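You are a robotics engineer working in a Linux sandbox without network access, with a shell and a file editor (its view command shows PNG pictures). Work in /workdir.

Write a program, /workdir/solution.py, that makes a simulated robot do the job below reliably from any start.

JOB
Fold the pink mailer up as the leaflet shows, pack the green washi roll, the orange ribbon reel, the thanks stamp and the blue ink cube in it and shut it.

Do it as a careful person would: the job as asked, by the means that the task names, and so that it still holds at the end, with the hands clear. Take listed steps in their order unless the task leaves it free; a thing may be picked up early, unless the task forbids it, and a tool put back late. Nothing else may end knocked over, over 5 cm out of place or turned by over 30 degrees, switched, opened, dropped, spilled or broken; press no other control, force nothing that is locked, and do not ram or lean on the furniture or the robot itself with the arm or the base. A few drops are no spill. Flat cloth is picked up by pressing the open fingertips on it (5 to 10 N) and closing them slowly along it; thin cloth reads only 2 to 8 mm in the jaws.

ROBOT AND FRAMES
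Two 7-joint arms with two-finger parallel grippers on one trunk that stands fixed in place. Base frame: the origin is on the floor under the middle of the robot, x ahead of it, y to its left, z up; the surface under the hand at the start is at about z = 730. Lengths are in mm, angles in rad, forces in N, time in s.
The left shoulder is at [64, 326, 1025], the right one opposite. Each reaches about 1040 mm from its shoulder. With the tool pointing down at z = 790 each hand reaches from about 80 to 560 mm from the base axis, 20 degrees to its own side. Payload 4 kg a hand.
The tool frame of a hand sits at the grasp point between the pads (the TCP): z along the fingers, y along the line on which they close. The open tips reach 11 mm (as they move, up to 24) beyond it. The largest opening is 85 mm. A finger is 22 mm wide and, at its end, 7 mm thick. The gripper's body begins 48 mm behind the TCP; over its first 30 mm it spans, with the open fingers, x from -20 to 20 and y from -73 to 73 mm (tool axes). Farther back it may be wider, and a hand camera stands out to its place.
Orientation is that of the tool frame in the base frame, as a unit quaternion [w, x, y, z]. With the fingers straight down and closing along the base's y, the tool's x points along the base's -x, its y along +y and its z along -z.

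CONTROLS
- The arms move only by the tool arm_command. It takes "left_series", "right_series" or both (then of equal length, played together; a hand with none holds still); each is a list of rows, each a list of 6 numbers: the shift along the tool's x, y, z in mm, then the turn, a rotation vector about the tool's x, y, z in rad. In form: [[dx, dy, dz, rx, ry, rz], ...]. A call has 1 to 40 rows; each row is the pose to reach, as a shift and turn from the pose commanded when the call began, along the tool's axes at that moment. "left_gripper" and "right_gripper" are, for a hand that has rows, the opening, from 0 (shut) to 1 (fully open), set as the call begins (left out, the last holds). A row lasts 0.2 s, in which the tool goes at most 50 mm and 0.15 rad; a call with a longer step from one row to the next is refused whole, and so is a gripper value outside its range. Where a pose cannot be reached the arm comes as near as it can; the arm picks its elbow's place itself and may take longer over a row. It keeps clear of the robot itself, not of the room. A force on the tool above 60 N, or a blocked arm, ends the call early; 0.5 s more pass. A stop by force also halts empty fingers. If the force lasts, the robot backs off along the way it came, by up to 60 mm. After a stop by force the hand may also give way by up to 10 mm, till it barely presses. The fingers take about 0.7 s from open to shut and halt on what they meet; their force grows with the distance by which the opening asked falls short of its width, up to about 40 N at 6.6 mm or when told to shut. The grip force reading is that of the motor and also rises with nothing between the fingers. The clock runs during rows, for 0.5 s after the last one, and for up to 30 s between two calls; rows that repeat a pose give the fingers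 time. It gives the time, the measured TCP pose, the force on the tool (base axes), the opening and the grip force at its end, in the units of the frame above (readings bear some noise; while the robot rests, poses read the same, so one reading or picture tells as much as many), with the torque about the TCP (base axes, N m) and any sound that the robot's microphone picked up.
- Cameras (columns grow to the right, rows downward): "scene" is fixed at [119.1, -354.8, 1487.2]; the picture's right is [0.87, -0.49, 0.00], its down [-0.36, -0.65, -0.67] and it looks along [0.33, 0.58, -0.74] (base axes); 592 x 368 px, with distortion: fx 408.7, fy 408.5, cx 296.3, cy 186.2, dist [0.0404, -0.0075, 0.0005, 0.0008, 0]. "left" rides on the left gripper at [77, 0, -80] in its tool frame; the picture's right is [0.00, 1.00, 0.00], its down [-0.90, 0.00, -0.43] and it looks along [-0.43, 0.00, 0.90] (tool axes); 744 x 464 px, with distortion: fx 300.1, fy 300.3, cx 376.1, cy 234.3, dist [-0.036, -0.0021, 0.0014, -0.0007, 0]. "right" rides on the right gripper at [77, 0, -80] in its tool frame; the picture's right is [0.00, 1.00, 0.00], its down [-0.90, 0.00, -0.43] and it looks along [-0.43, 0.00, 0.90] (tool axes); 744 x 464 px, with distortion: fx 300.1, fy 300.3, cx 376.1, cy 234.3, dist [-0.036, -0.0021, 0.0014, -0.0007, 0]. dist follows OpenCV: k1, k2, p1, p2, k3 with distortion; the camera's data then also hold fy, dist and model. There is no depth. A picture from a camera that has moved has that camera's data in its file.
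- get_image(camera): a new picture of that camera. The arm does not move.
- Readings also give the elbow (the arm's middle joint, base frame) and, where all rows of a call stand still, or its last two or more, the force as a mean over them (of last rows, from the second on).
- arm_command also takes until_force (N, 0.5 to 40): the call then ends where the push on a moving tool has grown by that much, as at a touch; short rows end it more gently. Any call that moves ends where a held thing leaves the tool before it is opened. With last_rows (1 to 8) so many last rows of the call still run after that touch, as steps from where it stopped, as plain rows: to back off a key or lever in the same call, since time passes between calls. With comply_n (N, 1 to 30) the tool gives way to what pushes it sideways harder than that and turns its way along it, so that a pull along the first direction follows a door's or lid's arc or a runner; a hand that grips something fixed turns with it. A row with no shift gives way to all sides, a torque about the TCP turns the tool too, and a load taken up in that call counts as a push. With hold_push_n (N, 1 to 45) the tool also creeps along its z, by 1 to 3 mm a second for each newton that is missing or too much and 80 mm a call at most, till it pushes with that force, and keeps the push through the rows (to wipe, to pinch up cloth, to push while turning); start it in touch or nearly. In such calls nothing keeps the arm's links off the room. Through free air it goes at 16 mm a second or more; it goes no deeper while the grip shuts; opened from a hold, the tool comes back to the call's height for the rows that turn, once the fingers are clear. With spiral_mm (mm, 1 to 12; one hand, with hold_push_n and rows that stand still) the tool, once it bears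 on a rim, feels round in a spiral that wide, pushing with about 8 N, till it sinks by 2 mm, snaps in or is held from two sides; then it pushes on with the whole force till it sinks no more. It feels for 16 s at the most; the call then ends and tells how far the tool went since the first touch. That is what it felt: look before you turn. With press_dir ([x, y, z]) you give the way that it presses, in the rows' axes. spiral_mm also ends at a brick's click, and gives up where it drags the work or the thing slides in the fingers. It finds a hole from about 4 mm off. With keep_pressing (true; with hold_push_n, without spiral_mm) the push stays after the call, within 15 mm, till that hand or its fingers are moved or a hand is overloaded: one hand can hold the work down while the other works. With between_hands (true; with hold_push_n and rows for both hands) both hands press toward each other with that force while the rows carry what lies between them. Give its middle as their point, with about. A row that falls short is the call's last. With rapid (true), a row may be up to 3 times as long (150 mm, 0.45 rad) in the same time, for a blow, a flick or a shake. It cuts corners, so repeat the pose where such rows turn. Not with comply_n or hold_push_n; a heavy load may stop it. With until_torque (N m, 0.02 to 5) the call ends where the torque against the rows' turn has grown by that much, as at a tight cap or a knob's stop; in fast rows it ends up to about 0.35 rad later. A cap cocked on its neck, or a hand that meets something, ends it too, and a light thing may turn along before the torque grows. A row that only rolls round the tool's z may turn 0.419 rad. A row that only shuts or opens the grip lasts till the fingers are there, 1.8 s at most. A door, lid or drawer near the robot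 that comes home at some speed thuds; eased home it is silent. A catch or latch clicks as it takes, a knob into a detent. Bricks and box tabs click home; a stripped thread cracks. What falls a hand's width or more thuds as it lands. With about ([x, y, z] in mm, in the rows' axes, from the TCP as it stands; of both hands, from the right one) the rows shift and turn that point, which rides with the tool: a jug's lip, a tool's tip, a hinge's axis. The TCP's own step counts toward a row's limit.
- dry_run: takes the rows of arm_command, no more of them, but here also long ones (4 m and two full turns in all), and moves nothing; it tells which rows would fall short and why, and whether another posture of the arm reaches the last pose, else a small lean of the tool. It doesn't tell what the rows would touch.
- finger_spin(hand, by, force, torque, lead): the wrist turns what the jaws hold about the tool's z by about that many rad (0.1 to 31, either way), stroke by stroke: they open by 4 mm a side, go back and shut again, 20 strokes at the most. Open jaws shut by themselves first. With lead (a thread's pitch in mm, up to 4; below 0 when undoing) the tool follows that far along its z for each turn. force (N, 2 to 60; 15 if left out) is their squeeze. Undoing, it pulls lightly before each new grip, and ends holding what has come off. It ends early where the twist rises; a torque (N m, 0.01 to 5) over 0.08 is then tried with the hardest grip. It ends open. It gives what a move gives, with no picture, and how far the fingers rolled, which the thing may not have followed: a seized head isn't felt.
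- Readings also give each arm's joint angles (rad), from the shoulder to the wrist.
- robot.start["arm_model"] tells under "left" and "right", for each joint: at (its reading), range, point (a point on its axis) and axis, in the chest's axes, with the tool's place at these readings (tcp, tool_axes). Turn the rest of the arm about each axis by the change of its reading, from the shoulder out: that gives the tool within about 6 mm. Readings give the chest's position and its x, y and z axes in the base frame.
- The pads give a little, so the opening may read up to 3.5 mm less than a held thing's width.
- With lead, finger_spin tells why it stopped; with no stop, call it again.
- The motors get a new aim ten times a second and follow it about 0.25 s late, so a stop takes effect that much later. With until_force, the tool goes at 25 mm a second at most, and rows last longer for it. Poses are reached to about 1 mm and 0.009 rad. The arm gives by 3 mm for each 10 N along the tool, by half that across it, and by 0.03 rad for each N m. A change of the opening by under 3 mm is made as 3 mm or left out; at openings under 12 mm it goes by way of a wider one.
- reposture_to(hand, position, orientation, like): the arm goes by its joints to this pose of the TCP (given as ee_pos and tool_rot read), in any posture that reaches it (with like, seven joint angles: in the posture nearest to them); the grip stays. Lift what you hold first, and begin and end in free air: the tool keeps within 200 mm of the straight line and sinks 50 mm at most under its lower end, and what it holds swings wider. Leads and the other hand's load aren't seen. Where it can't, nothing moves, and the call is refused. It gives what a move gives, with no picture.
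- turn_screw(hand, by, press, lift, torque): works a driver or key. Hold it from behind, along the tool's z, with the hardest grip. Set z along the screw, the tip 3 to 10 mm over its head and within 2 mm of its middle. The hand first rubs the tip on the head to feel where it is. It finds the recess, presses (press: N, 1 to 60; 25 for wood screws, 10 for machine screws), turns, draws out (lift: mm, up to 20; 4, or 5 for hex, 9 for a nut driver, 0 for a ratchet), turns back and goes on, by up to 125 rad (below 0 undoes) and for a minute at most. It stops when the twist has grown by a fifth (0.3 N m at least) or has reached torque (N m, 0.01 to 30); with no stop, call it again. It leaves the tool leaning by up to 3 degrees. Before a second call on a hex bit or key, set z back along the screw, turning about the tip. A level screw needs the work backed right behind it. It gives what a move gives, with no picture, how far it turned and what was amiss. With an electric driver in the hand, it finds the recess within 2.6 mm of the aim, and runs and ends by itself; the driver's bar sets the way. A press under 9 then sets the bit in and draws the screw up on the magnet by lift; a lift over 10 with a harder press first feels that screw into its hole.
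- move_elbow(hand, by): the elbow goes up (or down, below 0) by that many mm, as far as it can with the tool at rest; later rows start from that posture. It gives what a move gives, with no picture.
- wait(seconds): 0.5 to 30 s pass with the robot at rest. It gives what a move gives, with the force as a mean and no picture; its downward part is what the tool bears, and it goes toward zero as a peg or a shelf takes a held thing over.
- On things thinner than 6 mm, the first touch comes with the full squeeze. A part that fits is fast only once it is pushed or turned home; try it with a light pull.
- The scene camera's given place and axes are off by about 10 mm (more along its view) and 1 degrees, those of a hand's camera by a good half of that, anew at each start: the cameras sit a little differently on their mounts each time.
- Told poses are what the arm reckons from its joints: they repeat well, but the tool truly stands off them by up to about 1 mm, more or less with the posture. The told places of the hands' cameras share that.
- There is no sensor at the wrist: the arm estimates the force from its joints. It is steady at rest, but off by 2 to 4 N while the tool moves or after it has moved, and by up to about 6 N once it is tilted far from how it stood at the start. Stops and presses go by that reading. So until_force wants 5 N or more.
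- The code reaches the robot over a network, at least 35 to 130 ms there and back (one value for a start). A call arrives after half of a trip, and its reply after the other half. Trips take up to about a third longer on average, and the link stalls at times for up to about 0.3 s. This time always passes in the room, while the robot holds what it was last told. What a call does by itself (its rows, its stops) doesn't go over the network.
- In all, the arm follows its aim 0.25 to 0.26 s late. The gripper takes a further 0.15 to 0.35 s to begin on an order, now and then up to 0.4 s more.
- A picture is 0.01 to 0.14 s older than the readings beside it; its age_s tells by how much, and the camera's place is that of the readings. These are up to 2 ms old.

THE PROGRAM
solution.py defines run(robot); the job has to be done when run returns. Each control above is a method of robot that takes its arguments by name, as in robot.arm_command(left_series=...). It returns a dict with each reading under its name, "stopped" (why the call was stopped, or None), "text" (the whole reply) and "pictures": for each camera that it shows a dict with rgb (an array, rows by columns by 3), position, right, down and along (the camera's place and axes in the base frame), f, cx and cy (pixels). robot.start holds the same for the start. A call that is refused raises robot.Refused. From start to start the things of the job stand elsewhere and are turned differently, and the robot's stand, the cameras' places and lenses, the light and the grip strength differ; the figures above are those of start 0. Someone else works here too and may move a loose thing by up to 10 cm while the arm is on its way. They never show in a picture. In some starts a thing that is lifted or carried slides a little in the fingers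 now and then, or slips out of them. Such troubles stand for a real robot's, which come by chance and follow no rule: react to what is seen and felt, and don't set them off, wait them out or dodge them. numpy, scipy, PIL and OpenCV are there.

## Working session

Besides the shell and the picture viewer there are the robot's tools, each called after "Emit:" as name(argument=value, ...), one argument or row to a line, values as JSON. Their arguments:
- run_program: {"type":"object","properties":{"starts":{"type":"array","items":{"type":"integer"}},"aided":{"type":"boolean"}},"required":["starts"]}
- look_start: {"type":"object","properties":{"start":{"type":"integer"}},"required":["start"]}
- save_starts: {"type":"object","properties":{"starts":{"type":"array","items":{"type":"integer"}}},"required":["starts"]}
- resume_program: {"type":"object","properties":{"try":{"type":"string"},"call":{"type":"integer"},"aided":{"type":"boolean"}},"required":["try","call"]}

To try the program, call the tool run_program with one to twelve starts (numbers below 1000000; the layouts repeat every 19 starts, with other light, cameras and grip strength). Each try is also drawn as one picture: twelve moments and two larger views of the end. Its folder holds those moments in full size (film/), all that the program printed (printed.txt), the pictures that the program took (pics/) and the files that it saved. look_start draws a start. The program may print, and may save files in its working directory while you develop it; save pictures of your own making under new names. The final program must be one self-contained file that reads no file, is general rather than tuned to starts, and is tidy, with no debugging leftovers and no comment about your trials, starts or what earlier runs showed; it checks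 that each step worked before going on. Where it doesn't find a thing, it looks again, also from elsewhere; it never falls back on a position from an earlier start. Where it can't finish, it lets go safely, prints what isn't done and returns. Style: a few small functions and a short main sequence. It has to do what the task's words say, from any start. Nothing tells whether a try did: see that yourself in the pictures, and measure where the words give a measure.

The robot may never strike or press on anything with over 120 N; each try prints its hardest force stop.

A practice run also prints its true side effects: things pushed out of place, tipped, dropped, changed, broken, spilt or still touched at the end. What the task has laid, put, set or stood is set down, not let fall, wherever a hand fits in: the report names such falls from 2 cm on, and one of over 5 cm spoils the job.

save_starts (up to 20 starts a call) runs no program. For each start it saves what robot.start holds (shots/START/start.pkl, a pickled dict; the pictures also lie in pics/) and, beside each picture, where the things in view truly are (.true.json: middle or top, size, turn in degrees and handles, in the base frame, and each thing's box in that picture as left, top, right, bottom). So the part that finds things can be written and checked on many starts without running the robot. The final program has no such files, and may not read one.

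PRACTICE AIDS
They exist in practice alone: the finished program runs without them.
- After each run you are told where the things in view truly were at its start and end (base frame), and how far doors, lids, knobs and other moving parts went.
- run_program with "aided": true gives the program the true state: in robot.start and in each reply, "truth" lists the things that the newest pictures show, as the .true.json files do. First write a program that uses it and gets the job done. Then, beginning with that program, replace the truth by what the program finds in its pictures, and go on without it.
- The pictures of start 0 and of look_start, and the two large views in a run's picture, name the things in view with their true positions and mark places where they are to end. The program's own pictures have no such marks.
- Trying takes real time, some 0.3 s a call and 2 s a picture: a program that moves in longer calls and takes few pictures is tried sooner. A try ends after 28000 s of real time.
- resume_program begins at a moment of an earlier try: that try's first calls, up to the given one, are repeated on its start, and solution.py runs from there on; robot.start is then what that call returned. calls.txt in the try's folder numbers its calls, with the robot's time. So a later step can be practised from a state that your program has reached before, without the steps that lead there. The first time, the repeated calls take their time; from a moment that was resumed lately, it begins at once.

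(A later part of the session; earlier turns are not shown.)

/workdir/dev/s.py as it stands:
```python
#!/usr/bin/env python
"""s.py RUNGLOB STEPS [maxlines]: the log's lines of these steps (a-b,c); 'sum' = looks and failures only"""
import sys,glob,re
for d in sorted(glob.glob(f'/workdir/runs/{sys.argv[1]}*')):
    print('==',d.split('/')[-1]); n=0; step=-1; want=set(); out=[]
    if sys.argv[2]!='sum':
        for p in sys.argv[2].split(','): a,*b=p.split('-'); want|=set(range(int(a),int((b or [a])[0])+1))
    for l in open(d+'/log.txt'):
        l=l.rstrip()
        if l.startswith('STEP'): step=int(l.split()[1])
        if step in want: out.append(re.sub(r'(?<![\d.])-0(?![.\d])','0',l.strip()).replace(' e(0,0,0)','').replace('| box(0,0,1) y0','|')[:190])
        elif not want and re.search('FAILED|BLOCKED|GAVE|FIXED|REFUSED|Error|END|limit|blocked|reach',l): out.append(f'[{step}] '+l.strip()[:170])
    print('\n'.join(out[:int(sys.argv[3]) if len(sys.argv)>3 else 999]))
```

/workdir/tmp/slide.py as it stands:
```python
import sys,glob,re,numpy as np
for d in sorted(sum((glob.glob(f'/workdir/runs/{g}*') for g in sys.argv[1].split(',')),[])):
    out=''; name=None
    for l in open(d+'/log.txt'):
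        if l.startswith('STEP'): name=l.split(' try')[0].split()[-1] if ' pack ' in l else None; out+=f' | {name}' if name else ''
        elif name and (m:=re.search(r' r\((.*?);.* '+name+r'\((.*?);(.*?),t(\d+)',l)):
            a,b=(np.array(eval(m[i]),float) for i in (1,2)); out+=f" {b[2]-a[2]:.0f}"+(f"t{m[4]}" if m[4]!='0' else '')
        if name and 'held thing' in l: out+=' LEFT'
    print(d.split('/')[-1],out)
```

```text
truly, at the start (base frame, mm): pink mailer middle [439.0, 280.0, 731.0], turned -102.0 degrees; green washi roll middle [504.0, -35.0, 743.0], turned 85.0 degrees; pink mailer inside top [442.0, 279.0, 733.0], turned -102.0 degrees; orange ribbon reel middle [596.0, -130.0, 743.0], turned -115.0 degrees; thanks stamp middle [496.0, -121.0, 743.0], turned -89.0 degrees; blue ink cube middle [604.0, -45.0, 743.0], turned -101.0 degrees; pink mailer back wall middle [532.0, 260.0, 731.0], turned to -0.0 degrees (shut 90.0, open 0.0); bamboo tray middle [550.0, -83.0, 737.0], turned -95.0 degrees; pink mailer right back ear middle [506.0, 139.0, 731.0], turned to 0.0 degrees (shut 90.0, open 0.0); pink mailer right outer wall middle [412.0, 152.0, 731.0], turned to 0.0 degrees (shut 90.0, open 0.0); teal t-shirt middle [638.0, -299.0, 763.0], its own corners (two of the hem, then the upper outer ends) [[559.0, -247.0, 732.0], [734.0, -226.0, 735.0], [705.0, -295.0, 731.0], [617.0, -303.0, 731.0]], the middle of its top edge [702.0, -316.0, 732.0], 18% lying open; pink mailer front wall middle [345.0, 299.0, 731.0], turned to 0.0 degrees (shut 90.0, open 0.0); pink mailer left back ear middle [556.0, 382.0, 731.0], turned to 0.0 degrees (shut 90.0, open 0.0); pink mailer lid middle [624.0, 241.0, 731.0], turned to -0.0 degrees (shut 90.0, open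 0.0); pink mailer left outer wall middle [465.0, 407.0, 731.0], turned to 0.0 degrees (shut 90.0, open 0.0); pink mailer right wall top middle [405.0, 118.0, 731.0], turned to 0.0 degrees (shut 90.0, open 0.0)
truly, at the end (base frame, mm): pink mailer middle [440.0, 281.0, 731.0], turned -102.0 degrees; green washi roll middle [414.0, 178.0, 742.0], turned 85.0 degrees; pink mailer inside top [444.0, 280.0, 733.0], turned -102.0 degrees; orange ribbon reel middle [417.0, 108.0, 742.0], turned -116.0 degrees; thanks stamp middle [469.0, 98.0, 742.0], turned 0.0 degrees; blue ink cube middle [476.0, 158.0, 742.0], turned -91.0 degrees; pink mailer right inner wall middle [400.0, 86.0, 732.0], turned to 0.0 degrees (shut 90.0, open 0.0); bamboo tray middle [550.0, -83.0, 737.0], turned -95.0 degrees; pink mailer right wall top middle [406.0, 119.0, 731.0], turned to 0.0 degrees (shut 90.0, open 0.0); pink mailer front wall middle [346.0, 300.0, 732.0], turned to 0.0 degrees (shut 90.0, open 0.0); pink mailer left outer wall middle [466.0, 408.0, 732.0], turned to 0.0 degrees (shut 90.0, open 0.0); pink mailer left front ear middle [372.0, 421.0, 732.0], turned to 0.0 degrees (shut 90.0, open 0.0); pink mailer right outer wall middle [414.0, 153.0, 731.0], turned to -0.0 degrees (shut 90.0, open 0.0); pink mailer back wall middle [533.0, 261.0, 731.0], turned to 0.0 degrees (shut 90.0, open 0.0); pink mailer right back ear middle [507.0, 141.0, 731.0], turned to -0.0 degrees (shut 90.0, open 0.0); pink mailer left wall top middle [473.0, 442.0, 732.0], turned to -0.0 degrees (shut 90.0, open 0.0)
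truly, parts that move: pink mailer back wall turns from 90 (shut) to 0 (open) degrees: -0 at the start, -0 to -0 on the way, 0 at the end; pink mailer right back ear turns from 90 (shut) to 0 (open) degrees: 0 at the start, 0 to 0 on the way, -0 at the end; pink mailer right outer wall turns from 90 (shut) to 0 (open) degrees: 0 at the start, 0 to 0 on the way, -0 at the end; pink mailer front wall turns from 90 (shut) to 0 (open) degrees: 0 at the start, 0 to 0 on the way, 0 at the end; pink mailer left back ear turns from 90 (shut) to 0 (open) degrees: 0 at the start, 0 to 0 on the way, 0 at the end; pink mailer lid turns from 90 (shut) to 0 (open) degrees: -0 at the start, -0 to -0 on the way, -0 at the end; pink mailer left outer wall turns from 90 (shut) to 0 (open) degrees: 0 at the start, 0 to 0 on the way, 0 at the end; pink mailer right wall top turns from 90 (shut) to 0 (open) degrees: 0 at the start, -0.1 to 0.1 on the way, 0 at the end
END

start 309: the program ran to its end; ended at 144 s after 78 calls; force stops 0; side effects: none; picture: runs/061_start309/film.png
truly, at the start (base frame, mm): pink mailer middle [460.0, 176.0, 731.0], turned -98.0 degrees; green washi roll middle [417.0, -289.0, 743.0], turned -179.0 degrees; pink mailer inside top [464.0, 175.0, 733.0], turned -98.0 degrees; orange ribbon reel middle [500.0, -187.0, 743.0], turned -19.0 degrees; thanks stamp middle [503.0, -287.0, 743.0], turned 7.0 degrees; blue ink cube middle [414.0, -189.0, 743.0], turned -5.0 degrees; pink mailer back wall middle [555.0, 163.0, 731.0], turned to -0.0 degrees (shut 90.0, open 0.0); pink mailer right back ear middle [538.0, 41.0, 731.0], turned to 0.0 degrees (shut 90.0, open 0.0); pink mailer right outer wall middle [443.0, 47.0,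 731.0], turned to 0.0 degrees (shut 90.0, open 0.0); pink mailer lid middle [648.0, 151.0, 731.0], turned to -0.0 degrees (shut 90.0, open 0.0); pink mailer right lid wing middle [635.0, 41.0, 731.0], turned to 0.0 degrees (shut 90.0, open 0.0); pink mailer right wall top middle [439.0, 12.0, 731.0], turned to 0.0 degrees (shut 90.0, open 0.0); bamboo tray middle [458.0, -238.0, 737.0], turned 1.0 degrees; pink mailer right inner wall middle [434.0, -22.0, 731.0], turned to 0.0 degrees (shut 90.0, open 0.0); pink mailer left back ear middle [570.0, 286.0, 731.0], turned to 0.0 degrees (shut 90.0, open 0.0); pink mailer front wall middle [366.0, 188.0, 731.0], turned to 0.0 degrees (shut 90.0, open 0.0)
truly, at the end (base frame, mm): pink mailer middle [460.0, 176.0, 731.0], turned -98.0 degrees; green washi roll middle [412.0, 177.0, 742.0], turned -180.0 degrees; pink mailer inside top [464.0, 175.0, 733.0], turned -98.0 degrees; orange ribbon reel middle [414.0, 108.0, 742.0], turned -18.0 degrees; thanks stamp middle [468.0, 96.0, 742.0], turned 0.0 degrees; blue ink cube middle [469.0, 157.0, 742.0], turned 0.0 degrees; pink mailer right inner wall middle [434.0, -22.0, 732.0], turned to -0.0 degrees (shut 90.0, open 0.0); pink mailer right wall top middle [439.0, 12.0, 732.0], turned to -0.0 degrees (shut 90.0, open 0.0); pink mailer right outer wall middle [443.0, 47.0, 732.0], turned to 0.0 degrees (shut 90.0, open 0.0); pink mailer right front ear middle [351.0, 66.0, 732.0], turned to 0.0 degrees (shut 90.0, open 0.0); pink mailer left front ear middle [383.0, 311.0, 732.0], turned to 0.0 degrees (shut 90.0, open 0.0); pink mailer right back ear middle [538.0, 41.0, 732.0], turned to 0.0 degrees (shut 90.0, open 0.0); pink mailer left outer wall middle [477.0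, 305.0, 732.0], turned to 0.0 degrees (shut 90.0, open 0.0); pink mailer left wall top middle [482.0, 339.0, 732.0], turned to -0.0 degrees (shut 90.0, open 0.0); pink mailer left inner wall middle [486.0, 373.0, 732.0], turned to -0.0 degrees (shut 90.0, open 0.0); pink mailer front wall middle [366.0, 188.0, 732.0], turned to 0.0 degrees (shut 90.0, open 0.0)
truly, parts that move: pink mailer back wall turns from 90 (shut) to 0 (open) degrees: -0 at the start, -0 to -0 on the way, -0 at the end; pink mailer right back ear turns from 90 (shut) to 0 (open) degrees: 0 at the start, 0 to 0 on the way, 0 at the end; pink mailer right outer wall turns from 90 (shut) to 0 (open) degrees: 0 at the start, 0 to 0 on the way, 0 at the end; pink mailer lid turns from 90 (shut) to 0 (open) degrees: -0 at the start, -0 to -0 on the way, 0 at the end; pink mailer right lid wing turns from 90 (shut) to 0 (open) degrees: 0 at the start, 0 to 0 on the way, 0 at the end; pink mailer right wall top turns from 90 (shut) to 0 (open) degrees: 0 at the start, 0 to 0 on the way, -0 at the end; pink mailer right inner wall turns from 90 (shut) to 0 (open) degrees: 0 at the start, 0 to 0 on the way, -0 at the end; pink mailer left back ear turns from 90 (shut) to 0 (open) degrees: 0 at the start, 0 to 0 on the way, 0 at the end
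END
```

```bash
cd /workdir; python tmp/slide.py 061
```

```text
061_start300  | cube 5 5 5 5 | stamp 5 5 6t1 6 | roll 3t1 3t1 3t1 3t1 | reel 8 8 8 8
061_start301  | cube 5t1 5t1 4t1 4t1 | stamp 5 5t1 5t1 6t1 | roll 2 3 2 2 | reel 7 6 6 6
061_start302  | cube 5 | cube | cube | cube 6 5 5 5 | stamp 5 5 5 5 | roll 4t1 4 3t1 3 | reel 6 5 5 5
061_start303  | cube 4 4 5 5 | stamp 5t1 6t1 6 6 | roll 2 3 3 3 3 | reel 6 7 7 6
061_start304  | cube 5t1 5t1 4 5 | stamp 3t1 3t1 4t1 4 | roll 3 3t1 3 4 3 | reel 7 7 7 7
061_start305  | cube 5 5 5 5 5 5 | stamp 6 6 6 6 | roll 3 3 3 3 3 -3t27 -76t31 | reel 6 5 6 6
061_start306  | cube 5 4 4 5 | stamp -9 | stamp 5 5 5 6 | roll 2 2 2 2 | reel 6 7 6 6
061_start307  | cube 5 5 5 5 | stamp 6 5 5 5 | roll 2 2 2 2 | reel 7 7 7 7
061_start308  | cube 5 5 5 5 | stamp 6 6 5 7 | roll 4t1 3 3t1 3 | reel 6 6 6 6
061_start309  | cube 5 3t2 3t3 3t2 2 | stamp 5 5 3t2 2t2 | roll 4 3 3 3 | reel 7 7t1 7 7
```

```bash
cd /workdir && ls && wc -l src/*.py && cat src/f_pack.py && cat src/h_run.py
```

```text
dev
mk.py
pics
runs
shots
solution.py
src
start0
tmp
  154 src/a_geom.py
  152 src/b_see.py
   64 src/c_things.py
  167 src/d_hands.py
  321 src/e_fold.py
   88 src/f_pack.py
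  107 src/g_shut.py
   28 src/h_run.py
  112 src/z_dev.py
 1193 total
# ---------------------------------------------------------------- packing

def bring_near(job):
    """Draws the box to where the right hand reaches all of it."""
    draw_box(job, Frame(465, 200))
    leave_side(job, -1)
    job.look()
    return abs(job.state['yaw']) < 10


def seek(job, thing):
    """Looks down on the table from one place after another until the thing is seen."""
    for x, y in ((400, -150), (400, -300), (500, -60), (330, 0), (400, 130)):
        job.right.go(Frame(x, y)((0, 0, 270), 180, pitch=-15), jaws=85)
        place = find_thing(thing, job.right.view(), job.state, (x + 20, y), (210, 260))
        if place is not None:
            return place
    return None


def grasp_pose(thing, place):
    """The grasp that is nearest to the heading in the box, among those that the right arm reaches with ease."""
    turns = place[2] + np.arange(-360, 361, thing.repeat) if thing.repeat else np.arange(-120, 181, 30)
    poses = [Frame(*place[:2], turn - 180)((0, -thing.offset, 10), 180, width=thing.grip, pitch=thing.pitch)
             for turn in turns if -130 <= turn <= 208]
    return min(poses, key=lambda pose: abs(pose[3] - 180)
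               + 10 * max(abs(np.linalg.norm(pose[:3] - 333 * axes(pose)[:, 2] - RIGHT_SHOULDER) - 470) - 195, 0))


def pick_up(job, thing):
    """Grasps the thing, after a last look from close above it."""
    hand, place = job.right, seek(job, thing)
    for _ in range(3):
        if place is None:
            return False
        hand.go(raised(grasp_pose(thing, place), 110), jaws=thing.opening)
        before, place = place, find_thing(thing, hand.view(), job.state, place[:2], 30)
        if place is not None and np.linalg.norm(place[:2] - before[:2]) < 15:
            break
    else:
        return False
    pose = grasp_pose(thing, place)
    if not hand.go(raised(pose, 45), pose, step=5, until_force=8) or hand.aim[2] < pose[2] + 4:
        hand.go(jaws=thing.grip - 8, still=3)
        if has_hold(hand, thing):
            hand.taken_from = hand.aim
            return True
        hand.go(jaws=thing.opening, still=2)
    hand.rise()
    return False


def has_hold(hand, thing):
    return abs(hand.read('gripper_width') - thing.grip + 1) < 5


def set_down(hand, pose):
    """Lowers what the hand holds until it stands, and lets go. Returns whether that was at the pose."""
    back = -axes(pose)[:, 2]
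    hand.go(raised(hand.aim, 88), shifted(pose, 82 * back), shifted(pose, 22 * back))
    hand.go(shifted(pose, -6 * back), step=4, until_force=6)
    level, hand.taken_from = -5 < hand.aim[2] - pose[2] < 4, None
    hand.go(jaws=min(hand.read('gripper_width') + 9, 85), still=2)
    hand.go(shifted(pose, 90 * back))
    return level


def pack(job, thing):
    """Carries a thing low over the table to the box, lifts it over the wall and sets it down in its place."""
    hand, box = job.right, job.box
    gate = box((-35, -165, 46), 180, pitch=thing.pitch)
    if not pick_up(job, thing):
        return False
    hand.go(raised(hand.aim, 46), gate)
    if has_hold(hand, thing):
        hand.go(raised(gate, 80), raised(gate, 88), box((-30, thing.slot[1] - thing.offset, 88), 180, pitch=thing.pitch))
    if not has_hold(hand, thing):
        hand.taken_from = None
        hand.rise(140)
        return False
    level = set_down(hand, box((thing.slot[0], thing.slot[1] - thing.offset, 9), 180, width=thing.grip, pitch=thing.pitch))
    hand.go(box((-60, -30, 130), 180), jaws=85)
    slot = (box.origin + box.turn @ (*thing.slot, 0))[:2]
    place = find_thing(thing, hand.view(), job.state, slot, 25)
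    hand.go(raised(gate, 130))
    return level if place is None else np.linalg.norm(place[:2] - slot) < 10


# ---------------------------------------------------------------- the job

STEPS = [('find the blank', survey),
         ('lift the front wall', lift_front),
         ('fold the front wall', crease_front),
         ('lift the back wall', lift_back),
         ('fold the back wall', crease_back),
         *[(f'fold a {HAND[side]} ear', fold_ear, side, end) for side in (-1, 1) for end in (-1, 1)],
         *[(f'{what} the {HAND[side]} wall', step, side) for side in (1, -1) for what, step in (('bend', lift_inner), ('lift', lift_outer))],
         ('lock the right wall', lock_right),
         ('lock the left wall', lock_left),
         ('bring the box near', bring_near),
         *[(f'pack the {thing.name}', pack, thing) for thing in THINGS],
         ('fold the left wing', crease_wing, 1),
         ('fold the tuck flap', crease_tuck),
         ('fold the right wing', crease_wing, -1),
         ('tuck the flap in', tuck_in),
         ('press the lid shut', press_lid)]


def run(robot):
    job = Job(robot)
    for number, (_, *step) in enumerate(STEPS):
        if not job.manage(*step):
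            job.withdraw()
            print('Not done:', '; '.join(what for what, *_ in STEPS[number:]))
            return
    print('The mailer is folded, packed and shut.')
```

```bash
cd /workdir && python dev/s.py 061_start305 2 80; echo ------; python dev/s.py 061_start302 2 140
```

```text
== 061_start305
STEP 2 pack the blue ink cube try 1 t=42 real=61
17 t45 r(-40,-280,270;180) F(0,1,0) w85 | box(22,132,1) y2
FIND 18 blue ink cube None
19 t48 r(-41,-430,270;180) e(-1,0,0) F(0,3,1) w85 | box(22,132,1) y2
FIND 20 blue ink cube [521.9 -40.6  -0.2] err -2,-2,0
21 t51 r(82,-171,110;180) F(0,0,1) w64 | box(22,132,1) y2
FIND 22 blue ink cube [523.8 -38.9  -0.7] err 0,0,-1
23 t56 r(84,-169,8;180) F(1,0,2) w64 | box(22,132,1) y2 cube(55,-163,13;-89,t0)
24 t58 r(84,-169,8;179) F(1,0,2) w40 | box(22,132,1) y2 cube(53,-168,13;-93,t0)
25 t60 r(-36,-166,46;180) e(-1,-1,0) F(2,2,1) w40 | box(22,132,1) y2 cube(-67,-165,51;-93,t0)
26 t62 r(-30,28,88;180) F(0,0,1) w40 | box(22,132,1) y2 cube(-61,29,93;-92,t0)
27 t63 r(24,28,28;180) F(0,0,0) w40 | box(22,132,1) y2 cube(-7,29,33;-92,t0)
28 t65 r(31,28,7;180) e(-1,0,6) F(-1,0,4) w40 | box(22,132,1) y2 cube(0,29,12;-92,t0)  !! stopped in row 7 (right hand): the force on the tool changed by as much as was asked; the commanded 
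29 t67 r(31,28,7;180) F(0,0,3) w49 | box(22,132,1) y2
30 t68 r(2,27,92;180) e(-1,-1,0) F(0,1,1) w49 | box(22,132,1) y2
31 t69 r(-61,-30,129;180) e(-1,0,-1) F(1,2,0) w85 | box(22,132,1) y2
FIND 32 blue ink cube None
33 t71 r(-36,-166,129;180) e(-1,-1,-1) F(0,2,0) w85 | box(22,132,1) y2
------
== 061_start302
STEP 2 pack the blue ink cube try 1 t=43 real=67
17 t47 r(-40,-281,271;180) e(0,-1,1) F(0,0,0) w85 | box(63,65,2) y-11
FIND 18 blue ink cube [ 455.3 -243.1   77.3] err -3,1,-1
19 t49 r(16,-372,110;167) e(0,1,0) F(0,0,1) w64 | box(63,65,2) y-11
FIND 20 blue ink cube [ 456.9 -244.4   77.6] err -1,0,0
21 t54 r(18,-374,8;167) e(0,0,-1) F(2,0,1) w64 | box(63,65,2) y-11 cube(-8,-320,13;168,t0)
22 t56 r(18,-374,8;167) F(2,0,1) w32 | box(63,65,2) y-11
23 t58 r(18,-374,8;167) F(1,0,1) w64 | box(63,65,2) y-11
24 t59 r(18,-374,110;167) F(0,-2,0) w64 | box(63,65,2) y-11
FAILED pack the blue ink cube
STEP 2 pack the blue ink cube try 2 t=59 real=92
25 t61 r(-40,-280,270;180) F(1,0,0) w85 | box(63,65,2) y-11
FIND 26 blue ink cube [ 429.  -189.4   77.3] err -3,1,-1
27 t64 r(-11,-319,110;167) F(1,1,1) w64 | box(63,65,2) y-11
FIND 28 blue ink cube [ 430.6 -189.9   76.9] err -1,0,-1
29 t70 r(-9,-319,13;167) e(0,1,5) F(0,-1,3) w64 | box(63,65,2) y-11  !! stopped in row 22 (right hand): the force on the tool changed by as much as was asked; the commanded pose now lies on 
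30 t71 r(-9,-319,110;167) F(2,0,1) w64 | box(63,65,2) y-11
FAILED pack the blue ink cube
STEP 2 pack the blue ink cube try 3 t=71 real=111
31 t73 r(-39,-280,270;180) e(1,0,0) F(0,1,-2) w85 | box(63,65,2) y-11
FIND 32 blue ink cube [ 429.6 -189.3   77.1] err -2,1,-1
33 t75 r(-10,-320,109;167) e(0,0,-1) F(2,0,0) w64 | box(63,65,2) y-11
FIND 34 blue ink cube [ 430.6 -189.9   77. ] err -1,0,-1
35 t81 r(-9,-320,13;167) e(0,0,5) F(0,0,2) w64 | box(63,65,2) y-11  !! stopped in row 22 (right hand): the force on the tool changed by as much as was asked; the commanded pose now lies on t
36 t82 r(-10,-321,110;167) e(-1,-1,0) F(1,0,0) w64 | box(63,65,2) y-11
FAILED pack the blue ink cube
STEP 2 pack the blue ink cube try 4 t=82 real=130
37 t84 r(-40,-280,270;180) F(0,0,0) w85 | box(63,65,2) y-11
FIND 38 blue ink cube [ 429.5 -189.6   77.3] err -2,0,-1
39 t87 r(-10,-320,109;167) e(0,0,-1) F(1,0,0) w64 | box(63,65,2) y-11
FIND 40 blue ink cube [ 430.5 -190.1   76.9] err -1,0,-1
41 t92 r(-9,-321,7;167) e(0,-1,-1) F(2,0,0) w64 | box(63,65,2) y-11
42 t94 r(-9,-321,8;167) e(0,-1,-1) F(2,0,0) w40 | box(63,65,2) y-11
43 t96 r(-35,-165,45;180) e(0,0,-1) F(2,0,1) w40 | box(63,65,2) y-11 cube(-35,-165,51;-180,t0)
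44 t98 r(-29,28,87;180) e(1,0,-1) F(1,-1,1) w40 | box(63,65,2) y-11 cube(-29,28,92;-180,t0)
45 t100 r(25,28,27;180) e(2,0,-1) F(2,0,1) w40 | box(63,65,2) y-11 cube(25,28,32;-180,t0)
46 t102 r(32,28,7;180) e(-1,0,5) F(2,-1,1) w40 | box(63,65,1) y-11 cube(32,28,12;-180,t0)  !! stopped in row 7 (right hand): the force on the tool changed by as much as was asked; the comman
47 t103 r(31,27,7;180) e(0,-1,0) F(2,-1,1) w49 | box(63,65,1) y-11
48 t105 r(2,28,92;180) e(-1,0,-1) F(1,0,0) w49 | box(63,65,1) y-11
49 t106 r(-60,-30,130;180) F(0,0,0) w85 | box(63,65,1) y-11
FIND 50 blue ink cube [468.4 155.7  91.9] err -3,-1,2
51 t108 r(-36,-166,130;180) e(-1,-1,0) F(2,0,1) w85 | box(63,65,1) y-11
```

```bash
cd /workdir && cat src/a_geom.py src/b_see.py src/c_things.py
```

```text
"""Folds the pink mailer, packs the four things in it and shuts it.

Lengths are in mm, angles in degrees. The mailer's own frame has u toward the lid, v to the left
and z up from the table. A hand's pose is [x, y, z of the shut fingertips, heading of its camera,
lean toward x, lean toward y].
"""
import re
from contextlib import suppress

import cv2
import numpy as np
from scipy.optimize import minimize
from scipy.spatial.transform import Rotation

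X, Y, Z = np.eye(3)
TABLE = 730.0
TIP = 24.0
HAND = {1: 'left', -1: 'right'}
HANDS = ('left', 'right')
RIGHT_SHOULDER = np.array([64, -326, 1025])


class Blocked(Exception):
    """A hand has not got where it was sent, or has lost its hold."""


# ---------------------------------------------------------------- geometry

def sin(deg):
    return np.sin(np.radians(deg))


def cos(deg):
    return np.cos(np.radians(deg))


def rot(axis, deg=1.0):
    return cv2.Rodrigues(np.asarray(axis, float) * np.radians(deg))[0]


def axes(pose):
    return rot([-pose[5], pose[4], 0]) @ rot(Z, pose[3] - 180) @ np.diag([-1.0, 1, -1])


def tool_axes(reading, hand):
    return Rotation.from_quat(np.roll(reading[hand + '_tool_rot'], -1)).as_matrix()


def tcp(pose):
    return pose[:3] - TIP * axes(pose)[:, 2]


def pose_of(point, tool, near):
    """The pose with this TCP and these tool axes whose heading is nearest to near."""
    up = -tool[:, 2]
    side = np.hypot(up[0], up[1])
    lean = up[:2] / max(side, 1e-9) * np.degrees(np.arctan2(side, up[2]))
    camera = rot([lean[1], -lean[0], 0]) @ tool[:, 0]
    heading = np.degrees(np.arctan2(camera[1], camera[0]))
    return np.r_[point + TIP * tool[:, 2], near + (heading - near + 180) % 360 - 180, lean]


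def shortening(width):
    """How far the open fingertips stand back from their shut place."""
    return 57 - np.sqrt(57 ** 2 - (width / 2 - 5) ** 2) if width > 10 else 0.0


class Frame:
    """A place on the table. Called with a point in it, it gives a hand's pose."""

    def __init__(self, x, y, yaw=0.0):
        self.origin, self.yaw, self.turn = np.array([x, y, TABLE]), yaw, rot(Z, yaw)

    def __call__(self, point, heading, lean=(0, 0), width=0, pitch=0, corner=(0, 0)):
        """pitch leans the hand toward its camera; corner picks the spot of the tips (tool x, y) that is placed."""
        place = self.origin + self.turn @ point
        tool = axes([0, 0, 0, heading + self.yaw, *(self.turn[:2, :2] @ lean)]) @ rot(Y, -pitch)
        return pose_of(place - tool @ [*corner, TIP - shortening(width)], tool, heading + self.yaw)

    def touch(self, point, push, heading, lean):
        """The pose in which the shut fingertips, pushing that way, just reach the point."""
        across, along, _ = np.abs(push @ axes([0, 0, 0, heading, *lean]))
        return self(point - push * (11 * across + 6.5 * along), heading, lean)

    def tilted(self, pose, u, z, deg):
        """The pose tilted toward the lid about the line along v through u, z."""
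        turn, pivot = rot(self.turn @ Y, deg), self.origin + self.turn @ [u, 0, z]
        return pose_of(pivot + turn @ (tcp(pose) - pivot), turn @ axes(pose), pose[3])

    def local(self, point):
        return (point - self.origin) @ self.turn


def die_cut():
    """The blank's panels: name -> parent, a point on the crease, the crease's axis, outline."""
    def whole(half):
        return half + [(u, -v) for u, v in half[::-1]]

    panels = {'base': (None, None, None, whole([(-64, 98), (64, 98)])),
              'front': ('base', (-64, 0), Y, whole([(-126.8, 95), (-64, 95)])),
              'back': ('base', (64, 0), -Y, whole([(64, 95), (127.5, 95)])),
              'lid': ('back', (127, 0), -Y, whole([(127, 88), (252, 88)])),
              'tuck': ('lid', (252, 0), -Y, whole([(252, 83), (291, 82.5), (302, 77), (308, 65)]))}
    ear = [(67, 95), (125, 95), (122.8, 130), (109, 155), (67, 155)]
    inner = whole([(168, 61), (229.5, 58), (229.5, 46), (232, 43), (232, 24), (229.5, 21)])
    wing = [(130.5, 87), (245.5, 87), (226.5, 141.5), (183, 141.5), (154, 124), (143, 114.5), (135.7, 105)]
    for s, side in HAND.items():
        for name, parent, crease, outline in (
                ('front_ear', 'front', 95, [(-u, v) for u, v in ear]),
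                ('back_ear', 'back', 95, ear),
                ('outer', 'base', 98, [(-65.5, 98), (65.5, 98), (65.5, 161), (-65.5, 161)]),
                ('top', side + '_outer', 161, [(-61, 161), (61, 161), (61, 168), (-61, 168)]),
                ('inner', side + '_top', 168, [(u, v) for v, u in inner]),
                ('wing', 'lid', 87, wing)):
            panels[f'{side}_{name}'] = (parent, (0, s * crease), s * X, [(u, s * v) for u, v in outline])
    return panels


PANELS = die_cut()


def placements(state):
    """Each panel's turn and shift in the base frame, for the mailer's place and crease angles."""
    placed = {'base': (rot(Z, state['yaw']), np.array([state['x'], state['y'], TABLE + 1.5]))}
    for name, (parent, point, axis, _) in list(PANELS.items())[1:]:
        (turn, shift), fold, crease = placed[parent], rot(axis, state[name]), np.r_[point, 0]
        placed[name] = turn @ fold, shift + turn @ (crease - fold @ crease)
    return placed


def edge_samples(outline):
    """Points along an outline and the outward normal at each."""
    corners = np.array(outline, float)
    way = np.sign(cv2.contourArea(corners.astype(np.float32), True))
    points, normals = [], []
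    for a, b in zip(corners, np.roll(corners, -1, 0)):
        length = np.linalg.norm(b - a)
        for share in np.arange(3, length - 2, 5) / length:
            points.append([*(a + share * (b - a)), 0])
            normals.append(np.array([b[1] - a[1], a[0] - b[0], 0]) * way / length)
    return np.array(points), np.array(normals)


def rim(outline):
    """An outline with points put in between, so that it can bend in a picture."""
    corners = np.c_[outline, np.zeros(len(outline))]
    return np.vstack([np.linspace(a, b, int(np.linalg.norm(b - a) / 15) + 1, endpoint=False)
                      for a, b in zip(corners, np.roll(corners, -1, 0))])


CORNERS = {name: rim(panel[3]) for name, panel in PANELS.items()}
EDGES = {name: edge_samples(panel[3]) for name, panel in PANELS.items()}


# ---------------------------------------------------------------- seeing the mailer

def mount(hand):
    """The names of the unknown shifts and turns of a hand's camera on its mount."""
    return [f'{hand}_mount_{i}' for i in range(6)]


def robot_balls(reading):
    """Balls (x, y, z, radius) that cover the grippers and forearms."""
    balls = []
    for hand in HANDS:
        tool = tool_axes(reading, hand)
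        half, point = reading[hand + '_gripper_width'] / 2, np.array(reading[hand + '_ee_pos'])
        elbow = (reading[hand + '_elbow'] - point) @ tool
        chains = [[(0, s * (half + 4), 15 - shortening(2 * half), 14), (0, s * (half + 8), -15, 15), (0, s * (half + 20), -38, 17),
                   (0, s * 48, -76, 22)] for s in HAND]
        chains += [[(0, 0, -72, 28), (0, 0, -135, 54), (0, 0, -310, 54), (*elbow, 60)],
                   [(80, 0, -95, 36), (55, 35, -160, 36), (55, -35, -160, 36)]]
        for chain in chains:
            for a, b in zip(chain, chain[1:]):
                balls += [np.r_[point + tool @ c[:3], c[3]] for c in np.linspace(a, b, 8)]
    return np.array(balls)


class View:
    """A picture from a hand's camera."""

    def __init__(self, hand, picture, reading, state):
        self.hand, self.picture = hand, picture
        self.rgb = cv2.GaussianBlur(picture['rgb'].astype(np.float32), (0, 0), 0.7)
        red, green, blue = self.rgb.transpose(2, 0, 1)
        self.magenta = (red + blue) / 2 - green
        redder, bluer = np.log((red + 12) / (green + 12)), np.log((blue + 12) / (green + 12))
        clipped = np.clip((np.minimum(red, blue) - 218) / 35, 0, 1)
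        self.pink = np.minimum(np.minimum.reduce([(redder + bluer) / 2, redder + .05, bluer + .17]) + .13 * clipped, .22)
        position, turn = self.camera(state)
        rows, columns = np.mgrid[1.5:red.shape[0]:4, 1.5:red.shape[1]:4]
        rays = np.dstack([(columns - picture['cx']) / picture['f'], (rows - picture['cy']) / picture['fy']])
        rays = np.dstack([rays * (1 - picture['dist'][0] * np.sum(rays ** 2, 2, keepdims=True)), np.ones(rows.shape)])
        balls = robot_balls(reading)
        centres = (balls[:, :3] - position) @ turn
        gap = np.sum(centres ** 2, 1) - balls[:, 3] ** 2
        hidden = rays @ centres[gap > 3000].T > np.linalg.norm(rays, axis=2, keepdims=True) * np.sqrt(gap[gap > 3000])
        self.free = cv2.resize(np.uint8(~hidden.any(2)), red.shape[::-1], interpolation=cv2.INTER_NEAREST)
        white = (bluer > -.02) & (green > np.mean(green))
        self.against = (np.clip((0.135 - self.pink) / 0.04, -1, 1 - .8 * white) * self.free)[::2, ::2].astype(np.float32)
        self.against *= min(np.linalg.norm(position - [state['x'], state['y'], TABLE]) / 300, 1) ** 2

    def camera(self, state):
        told = np.array([self.picture[k] for k in ('right', 'down', 'along')]).T
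        error = np.array([state[k] + state.get((self, k), 0) for k in mount(self.hand)])
        return self.picture['position'] + told @ error[:3], told @ rot(error[3:])

    def project(self, points, state):
        position, turn = self.camera(state)
        seen = (points - position) @ turn
        x, y = (np.clip(seen[..., i] / np.maximum(seen[..., 2], 10), -2.2, 2.2) for i in (0, 1))
        c, r2 = self.picture, x * x + y * y
        k1, k2, p1, p2, _ = c['dist']
        gain = 1 + k1 * np.minimum(r2, 3) + k2 * np.minimum(r2, 3) ** 2
        return np.stack([c['cx'] + c['f'] * (x * gain + 2 * p1 * x * y + p2 * (r2 + 2 * x * x)),
                         c['cy'] + c['fy'] * (y * gain + 2 * p2 * x * y + p1 * (r2 + 2 * y * y))], -1)

    def from_above(self, state, xs, ys, z):
        """The picture laid onto a level grid, and which of the grid's points it shows."""
        pixels = self.project(np.dstack([*np.meshgrid(xs, ys), np.full((len(ys), len(xs)), z)]), state).astype(np.float32)
        return (cv2.remap(self.rgb, pixels, None, cv2.INTER_LINEAR, borderMode=cv2.BORDER_REPLICATE),
                cv2.remap(self.free, pixels, None, cv2.INTER_NEAREST))

    def silhouette(self, state, placed, shrink=1):
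        mask = np.zeros(self.free[::shrink, ::shrink].shape, np.uint8)
        corners = [CORNERS[name] @ turn.T + shift for name, (turn, shift) in placed.items()]
        drawn = np.round(self.project(np.vstack(corners), state) * 8 / shrink).astype(np.int32)
        for polygon in np.split(drawn, np.cumsum([len(c) for c in corners])[:-1]):
            cv2.fillPoly(mask, [polygon], 1, shift=3)
        return mask

    def edges(self, state, reach):
        """Where the picture shows the silhouette's edges: panel -> points, pixels, the pixels' normals."""
        placed, found = placements(state), {}
        faces = {name: 1.5 * Z * np.sign((self.camera(state)[0] - shift) @ turn[:, 2]) for name, (turn, shift) in placed.items()}
        inside = self.silhouette(state, {name: (turn, shift + turn @ faces[name]) for name, (turn, shift) in placed.items()})
        inside = cv2.morphologyEx(inside, cv2.MORPH_CLOSE, np.ones((5, 5), np.uint8))
        offsets = np.arange(-reach - 3, reach + 3.1, 0.5)
        step = np.r_[np.ones(4), 0.5, 0, -0.5, -np.ones(4)] / 4.5
        for name, (turn, shift) in placed.items():
            points, normals = EDGES[name][0] + faces[name], EDGES[name][1]
            at, out, along = (self.project((points + d) @ turn.T + shift, state) for d in (0, normals, np.cross(normals, Z)))
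            normal = (along - at)[:, ::-1] * [1, -1]
            normal *= (np.sign(np.sum(normal * (out - at), 1)) / (np.linalg.norm(normal, axis=1) + 1e-9))[:, None]
            lines = (at[:, None] + offsets[:, None] * normal[:, None]).astype(np.float32)
            covered, free, pink, magenta = (cv2.remap(m, lines, None, cv2.INTER_LINEAR)
                                            for m in (inside, self.free, self.pink, self.magenta))
            drop, sharp = (cv2.filter2D(m, -1, step[None]) for m in (pink, magenta))
            best = np.argmax((np.minimum(drop, .15) * np.maximum(sharp, 0) ** .5 * (1 - .4 * (offsets / reach) ** 2))[:, 6:-6], 1) + 6
            rows = np.arange(len(best))
            weight = np.maximum(sharp - .6 * sharp[rows, best, None], 0) * (np.abs(offsets - offsets[best, None]) <= 2) + 1e-9
            good = (free.all(1) & ~covered[:, (offsets >= 1.5) & (offsets <= 6)].any(1) & covered[:, offsets == -3][:, 0].astype(bool)
                    & (drop[rows, best] > .04) & (pink[rows, best - 5] > .11))
            found[name] = points[good], (at + (weight @ offsets / weight.sum(1))[:, None] * normal)[good], normal[good]
        return found

    def misses(self, state, placed, found):
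        points = np.vstack([found[name][0] @ turn.T + shift for name, (turn, shift) in placed.items()])
        pixels, normals = (np.vstack([found[name][i] for name in placed]) for i in (1, 2))
        return np.sum((self.project(points, state) - pixels) * normals, 1)


def search(state, views, spread):
    """Tries values for one unknown after the other and keeps those that best cover the pink in the pictures."""
    expected, steps = dict(state), np.r_[0, 1.4 ** np.arange(15), -1.4 ** np.arange(15)]

    def cost(trial, name):
        placed = placements(trial)
        return (sum(cv2.sumElems(v.against * v.silhouette(trial, placed, 2))[0] for v in views)
                + 30 * np.log1p(((trial[name] - expected[name]) / spread[name]) ** 2))

    for _ in range(8):
        before = dict(state)
        for name in spread:
            values = state[name] + steps * (0.3 if name == 'yaw' else 1)
            values = [a for a in values if name not in PANELS or a == state[name] or -10 <= a <= (91 if name == 'lid' else 140)]
            state[name] = min(values, key=lambda a: cost({**state, name: a}, name))
        if state == before:
            break


def refine(state, views, spread, expected):
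    """Fits the unknowns to the silhouette's edges. Returns how many edge points agree in each view.

    Each view is also given a little play of its own, since the arms know their poses only so well.
    """
    play = {(v, k): size for v in views for k, size in zip(mount(v.hand), (1.5, 1.5, 2, .25, .25, .25))}
    fit, expected, unknowns = {**state, **dict.fromkeys(play, 0)}, {**expected, **dict.fromkeys(play, 0)}, {**spread, **play}
    scale = np.array(list(unknowns.values()), float)
    for reach in (9, 7, 5, 4, 3, 3):
        found = [v.edges(fit, reach) for v in views]

        def misses(trial):
            placed = placements(trial)
            return np.concatenate([v.misses(trial, placed, f) for v, f in zip(views, found)])

        slope = (np.array([misses({**fit, n: fit[n] + .02 * size}) for n, size in unknowns.items()]) - misses(fit)) / .02
        for _ in range(3):
            miss, off = misses(fit), np.array([fit[n] - expected[n] for n in unknowns]) / scale
            weighted, hold = slope * .5 / (1 + (miss / (reach / 3)) ** 2), 1 / (1 + (off / 2) ** 2)
            change = np.linalg.solve(weighted @ slope.T + np.diag(hold), -weighted @ miss - hold * off)
            fit.update({n: fit[n] + d for n, d in zip(unknowns, change * scale)})
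    state.update({n: fit[n] for n in spread})
    return [int(np.sum(np.abs(v.misses(fit, placements(fit), f)) < 1.2)) for v, f in zip(views, found)]


# ---------------------------------------------------------------- seeing the things

class Thing:
    """A thing to pack: its top face, its contrast to the ground, its hue, how it is gripped and where it goes."""

    def __init__(self, name, half, repeat, colour, hue, grip, offset, slot):
        self.name, self.half, self.repeat, self.colour, self.hue = name, np.array(half, float), repeat, np.float32(colour), np.float32(hue)
        self.grip, self.offset, self.slot = grip, offset, slot
        self.opening, self.pitch = grip + (11 if offset else 24), 18 if slot[0] > 0 else 0

    def depth(self, x, y, yaw):
        """How far points lie inside the top face's rim, and along which of its four sides."""
        a, b = x * cos(yaw) + y * sin(yaw), y * cos(yaw) - x * sin(yaw)
        along, across = self.half[0] - np.abs(a), self.half[1] - np.abs(b)
        side = np.where(along < across, a > 0, 2 + (b > 0))
        return (np.minimum(along, across) if self.repeat else self.half[0] - np.hypot(x, y)), side


THINGS = [Thing('blue ink cube', (20, 20), 90, (-.45, -.3, .75), (-1, 0, 1), 40, 0, (30, 28)),
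          Thing('thanks stamp', (25, 17), 180, (-.23, .69, 0), (1, 0, -1), 34, 0, (29, -32)),
          Thing('green washi roll', (24, 24), 0, (-.6, 1.2, -.6), (0, 1, -1), 13, 17.5, (-27, 47)),
          Thing('orange ribbon reel', (22.5, 22.5), 0, (.75, 0, -.75), (0, 1, -1), 50, 0, (-27, -22))]


def find_thing(thing, view, state, middle, reach):
    """The thing's x, y and turn within reach of the middle, or None."""
    xs, ys = (np.arange(c - r - 36, c + r + 36, 2.0) for c, r in zip(middle, np.broadcast_to(reach, 2)))
    rgb, shown = view.from_above(state, xs, ys, TABLE + 21.5)
    mark, hue = np.log(rgb + 12) @ thing.colour, np.log(rgb + 12) @ thing.hue
    x, y = np.mgrid[-34:35:2, -34:35:2][::-1]
    best = (0.12, None)
    for yaw in np.arange(0, thing.repeat or 1, 10):
        depth, side = thing.depth(x, y, yaw)

        def mean(values, where):
            return cv2.filter2D(values, -1, np.float32(where) / where.sum())

        score = np.min([mean(mark, (side == k) & (depth > 1) & (depth < 7)) - mean(mark, (side == k) & (depth < -1) & (depth > -7))
                        for k in range(4)], 0)
        score *= (mean(np.float32(shown), depth > -4) > .9) & (mean(hue, (depth > 1) & (depth < 7)) > 0)
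        row, column = np.unravel_index(np.argmax(score[17:-17, 17:-17]), np.subtract(score.shape, 34))
        if score[row + 17, column + 17] > best[0]:
            best = score[row + 17, column + 17], (xs[column + 17], ys[row + 17], yaw)
    return best[1] and sharpen(thing, view, state, np.array(best[1]))


def sharpen(thing, view, state, place):
    """Moves the outline of the thing's top face onto the edges in the picture."""
    steps = np.arange(-40, 40.1, 0.8)
    rgb, _ = view.from_above(state, place[0] + steps, place[1] + steps, TABLE + 21.5)
    slope = np.gradient(rgb @ thing.colour)[::-1]
    toward = view.camera(state)[0] - [*place[:2], TABLE]
    x, y = np.meshgrid(steps, steps)

    def fit(change):
        depth, _ = thing.depth(x - change[0], y - change[1], place[2] + change[2])
        inward = np.gradient(depth / 0.8)[::-1]
        facing = np.clip(1 + 3 * (inward[0] * toward[0] + inward[1] * toward[1]) / toward[2], .25, 1)
        return -np.sum(np.exp(-depth ** 2 / 3) * facing * (slope[0] * inward[0] + slope[1] * inward[1]))

    return place + minimize(fit, np.zeros(3), method='Nelder-Mead',
                            options={'initial_simplex': np.r_[[[0, 0, 0]], np.diag([2, 2, 5])], 'xatol': .1, 'fatol': 5}).x
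```

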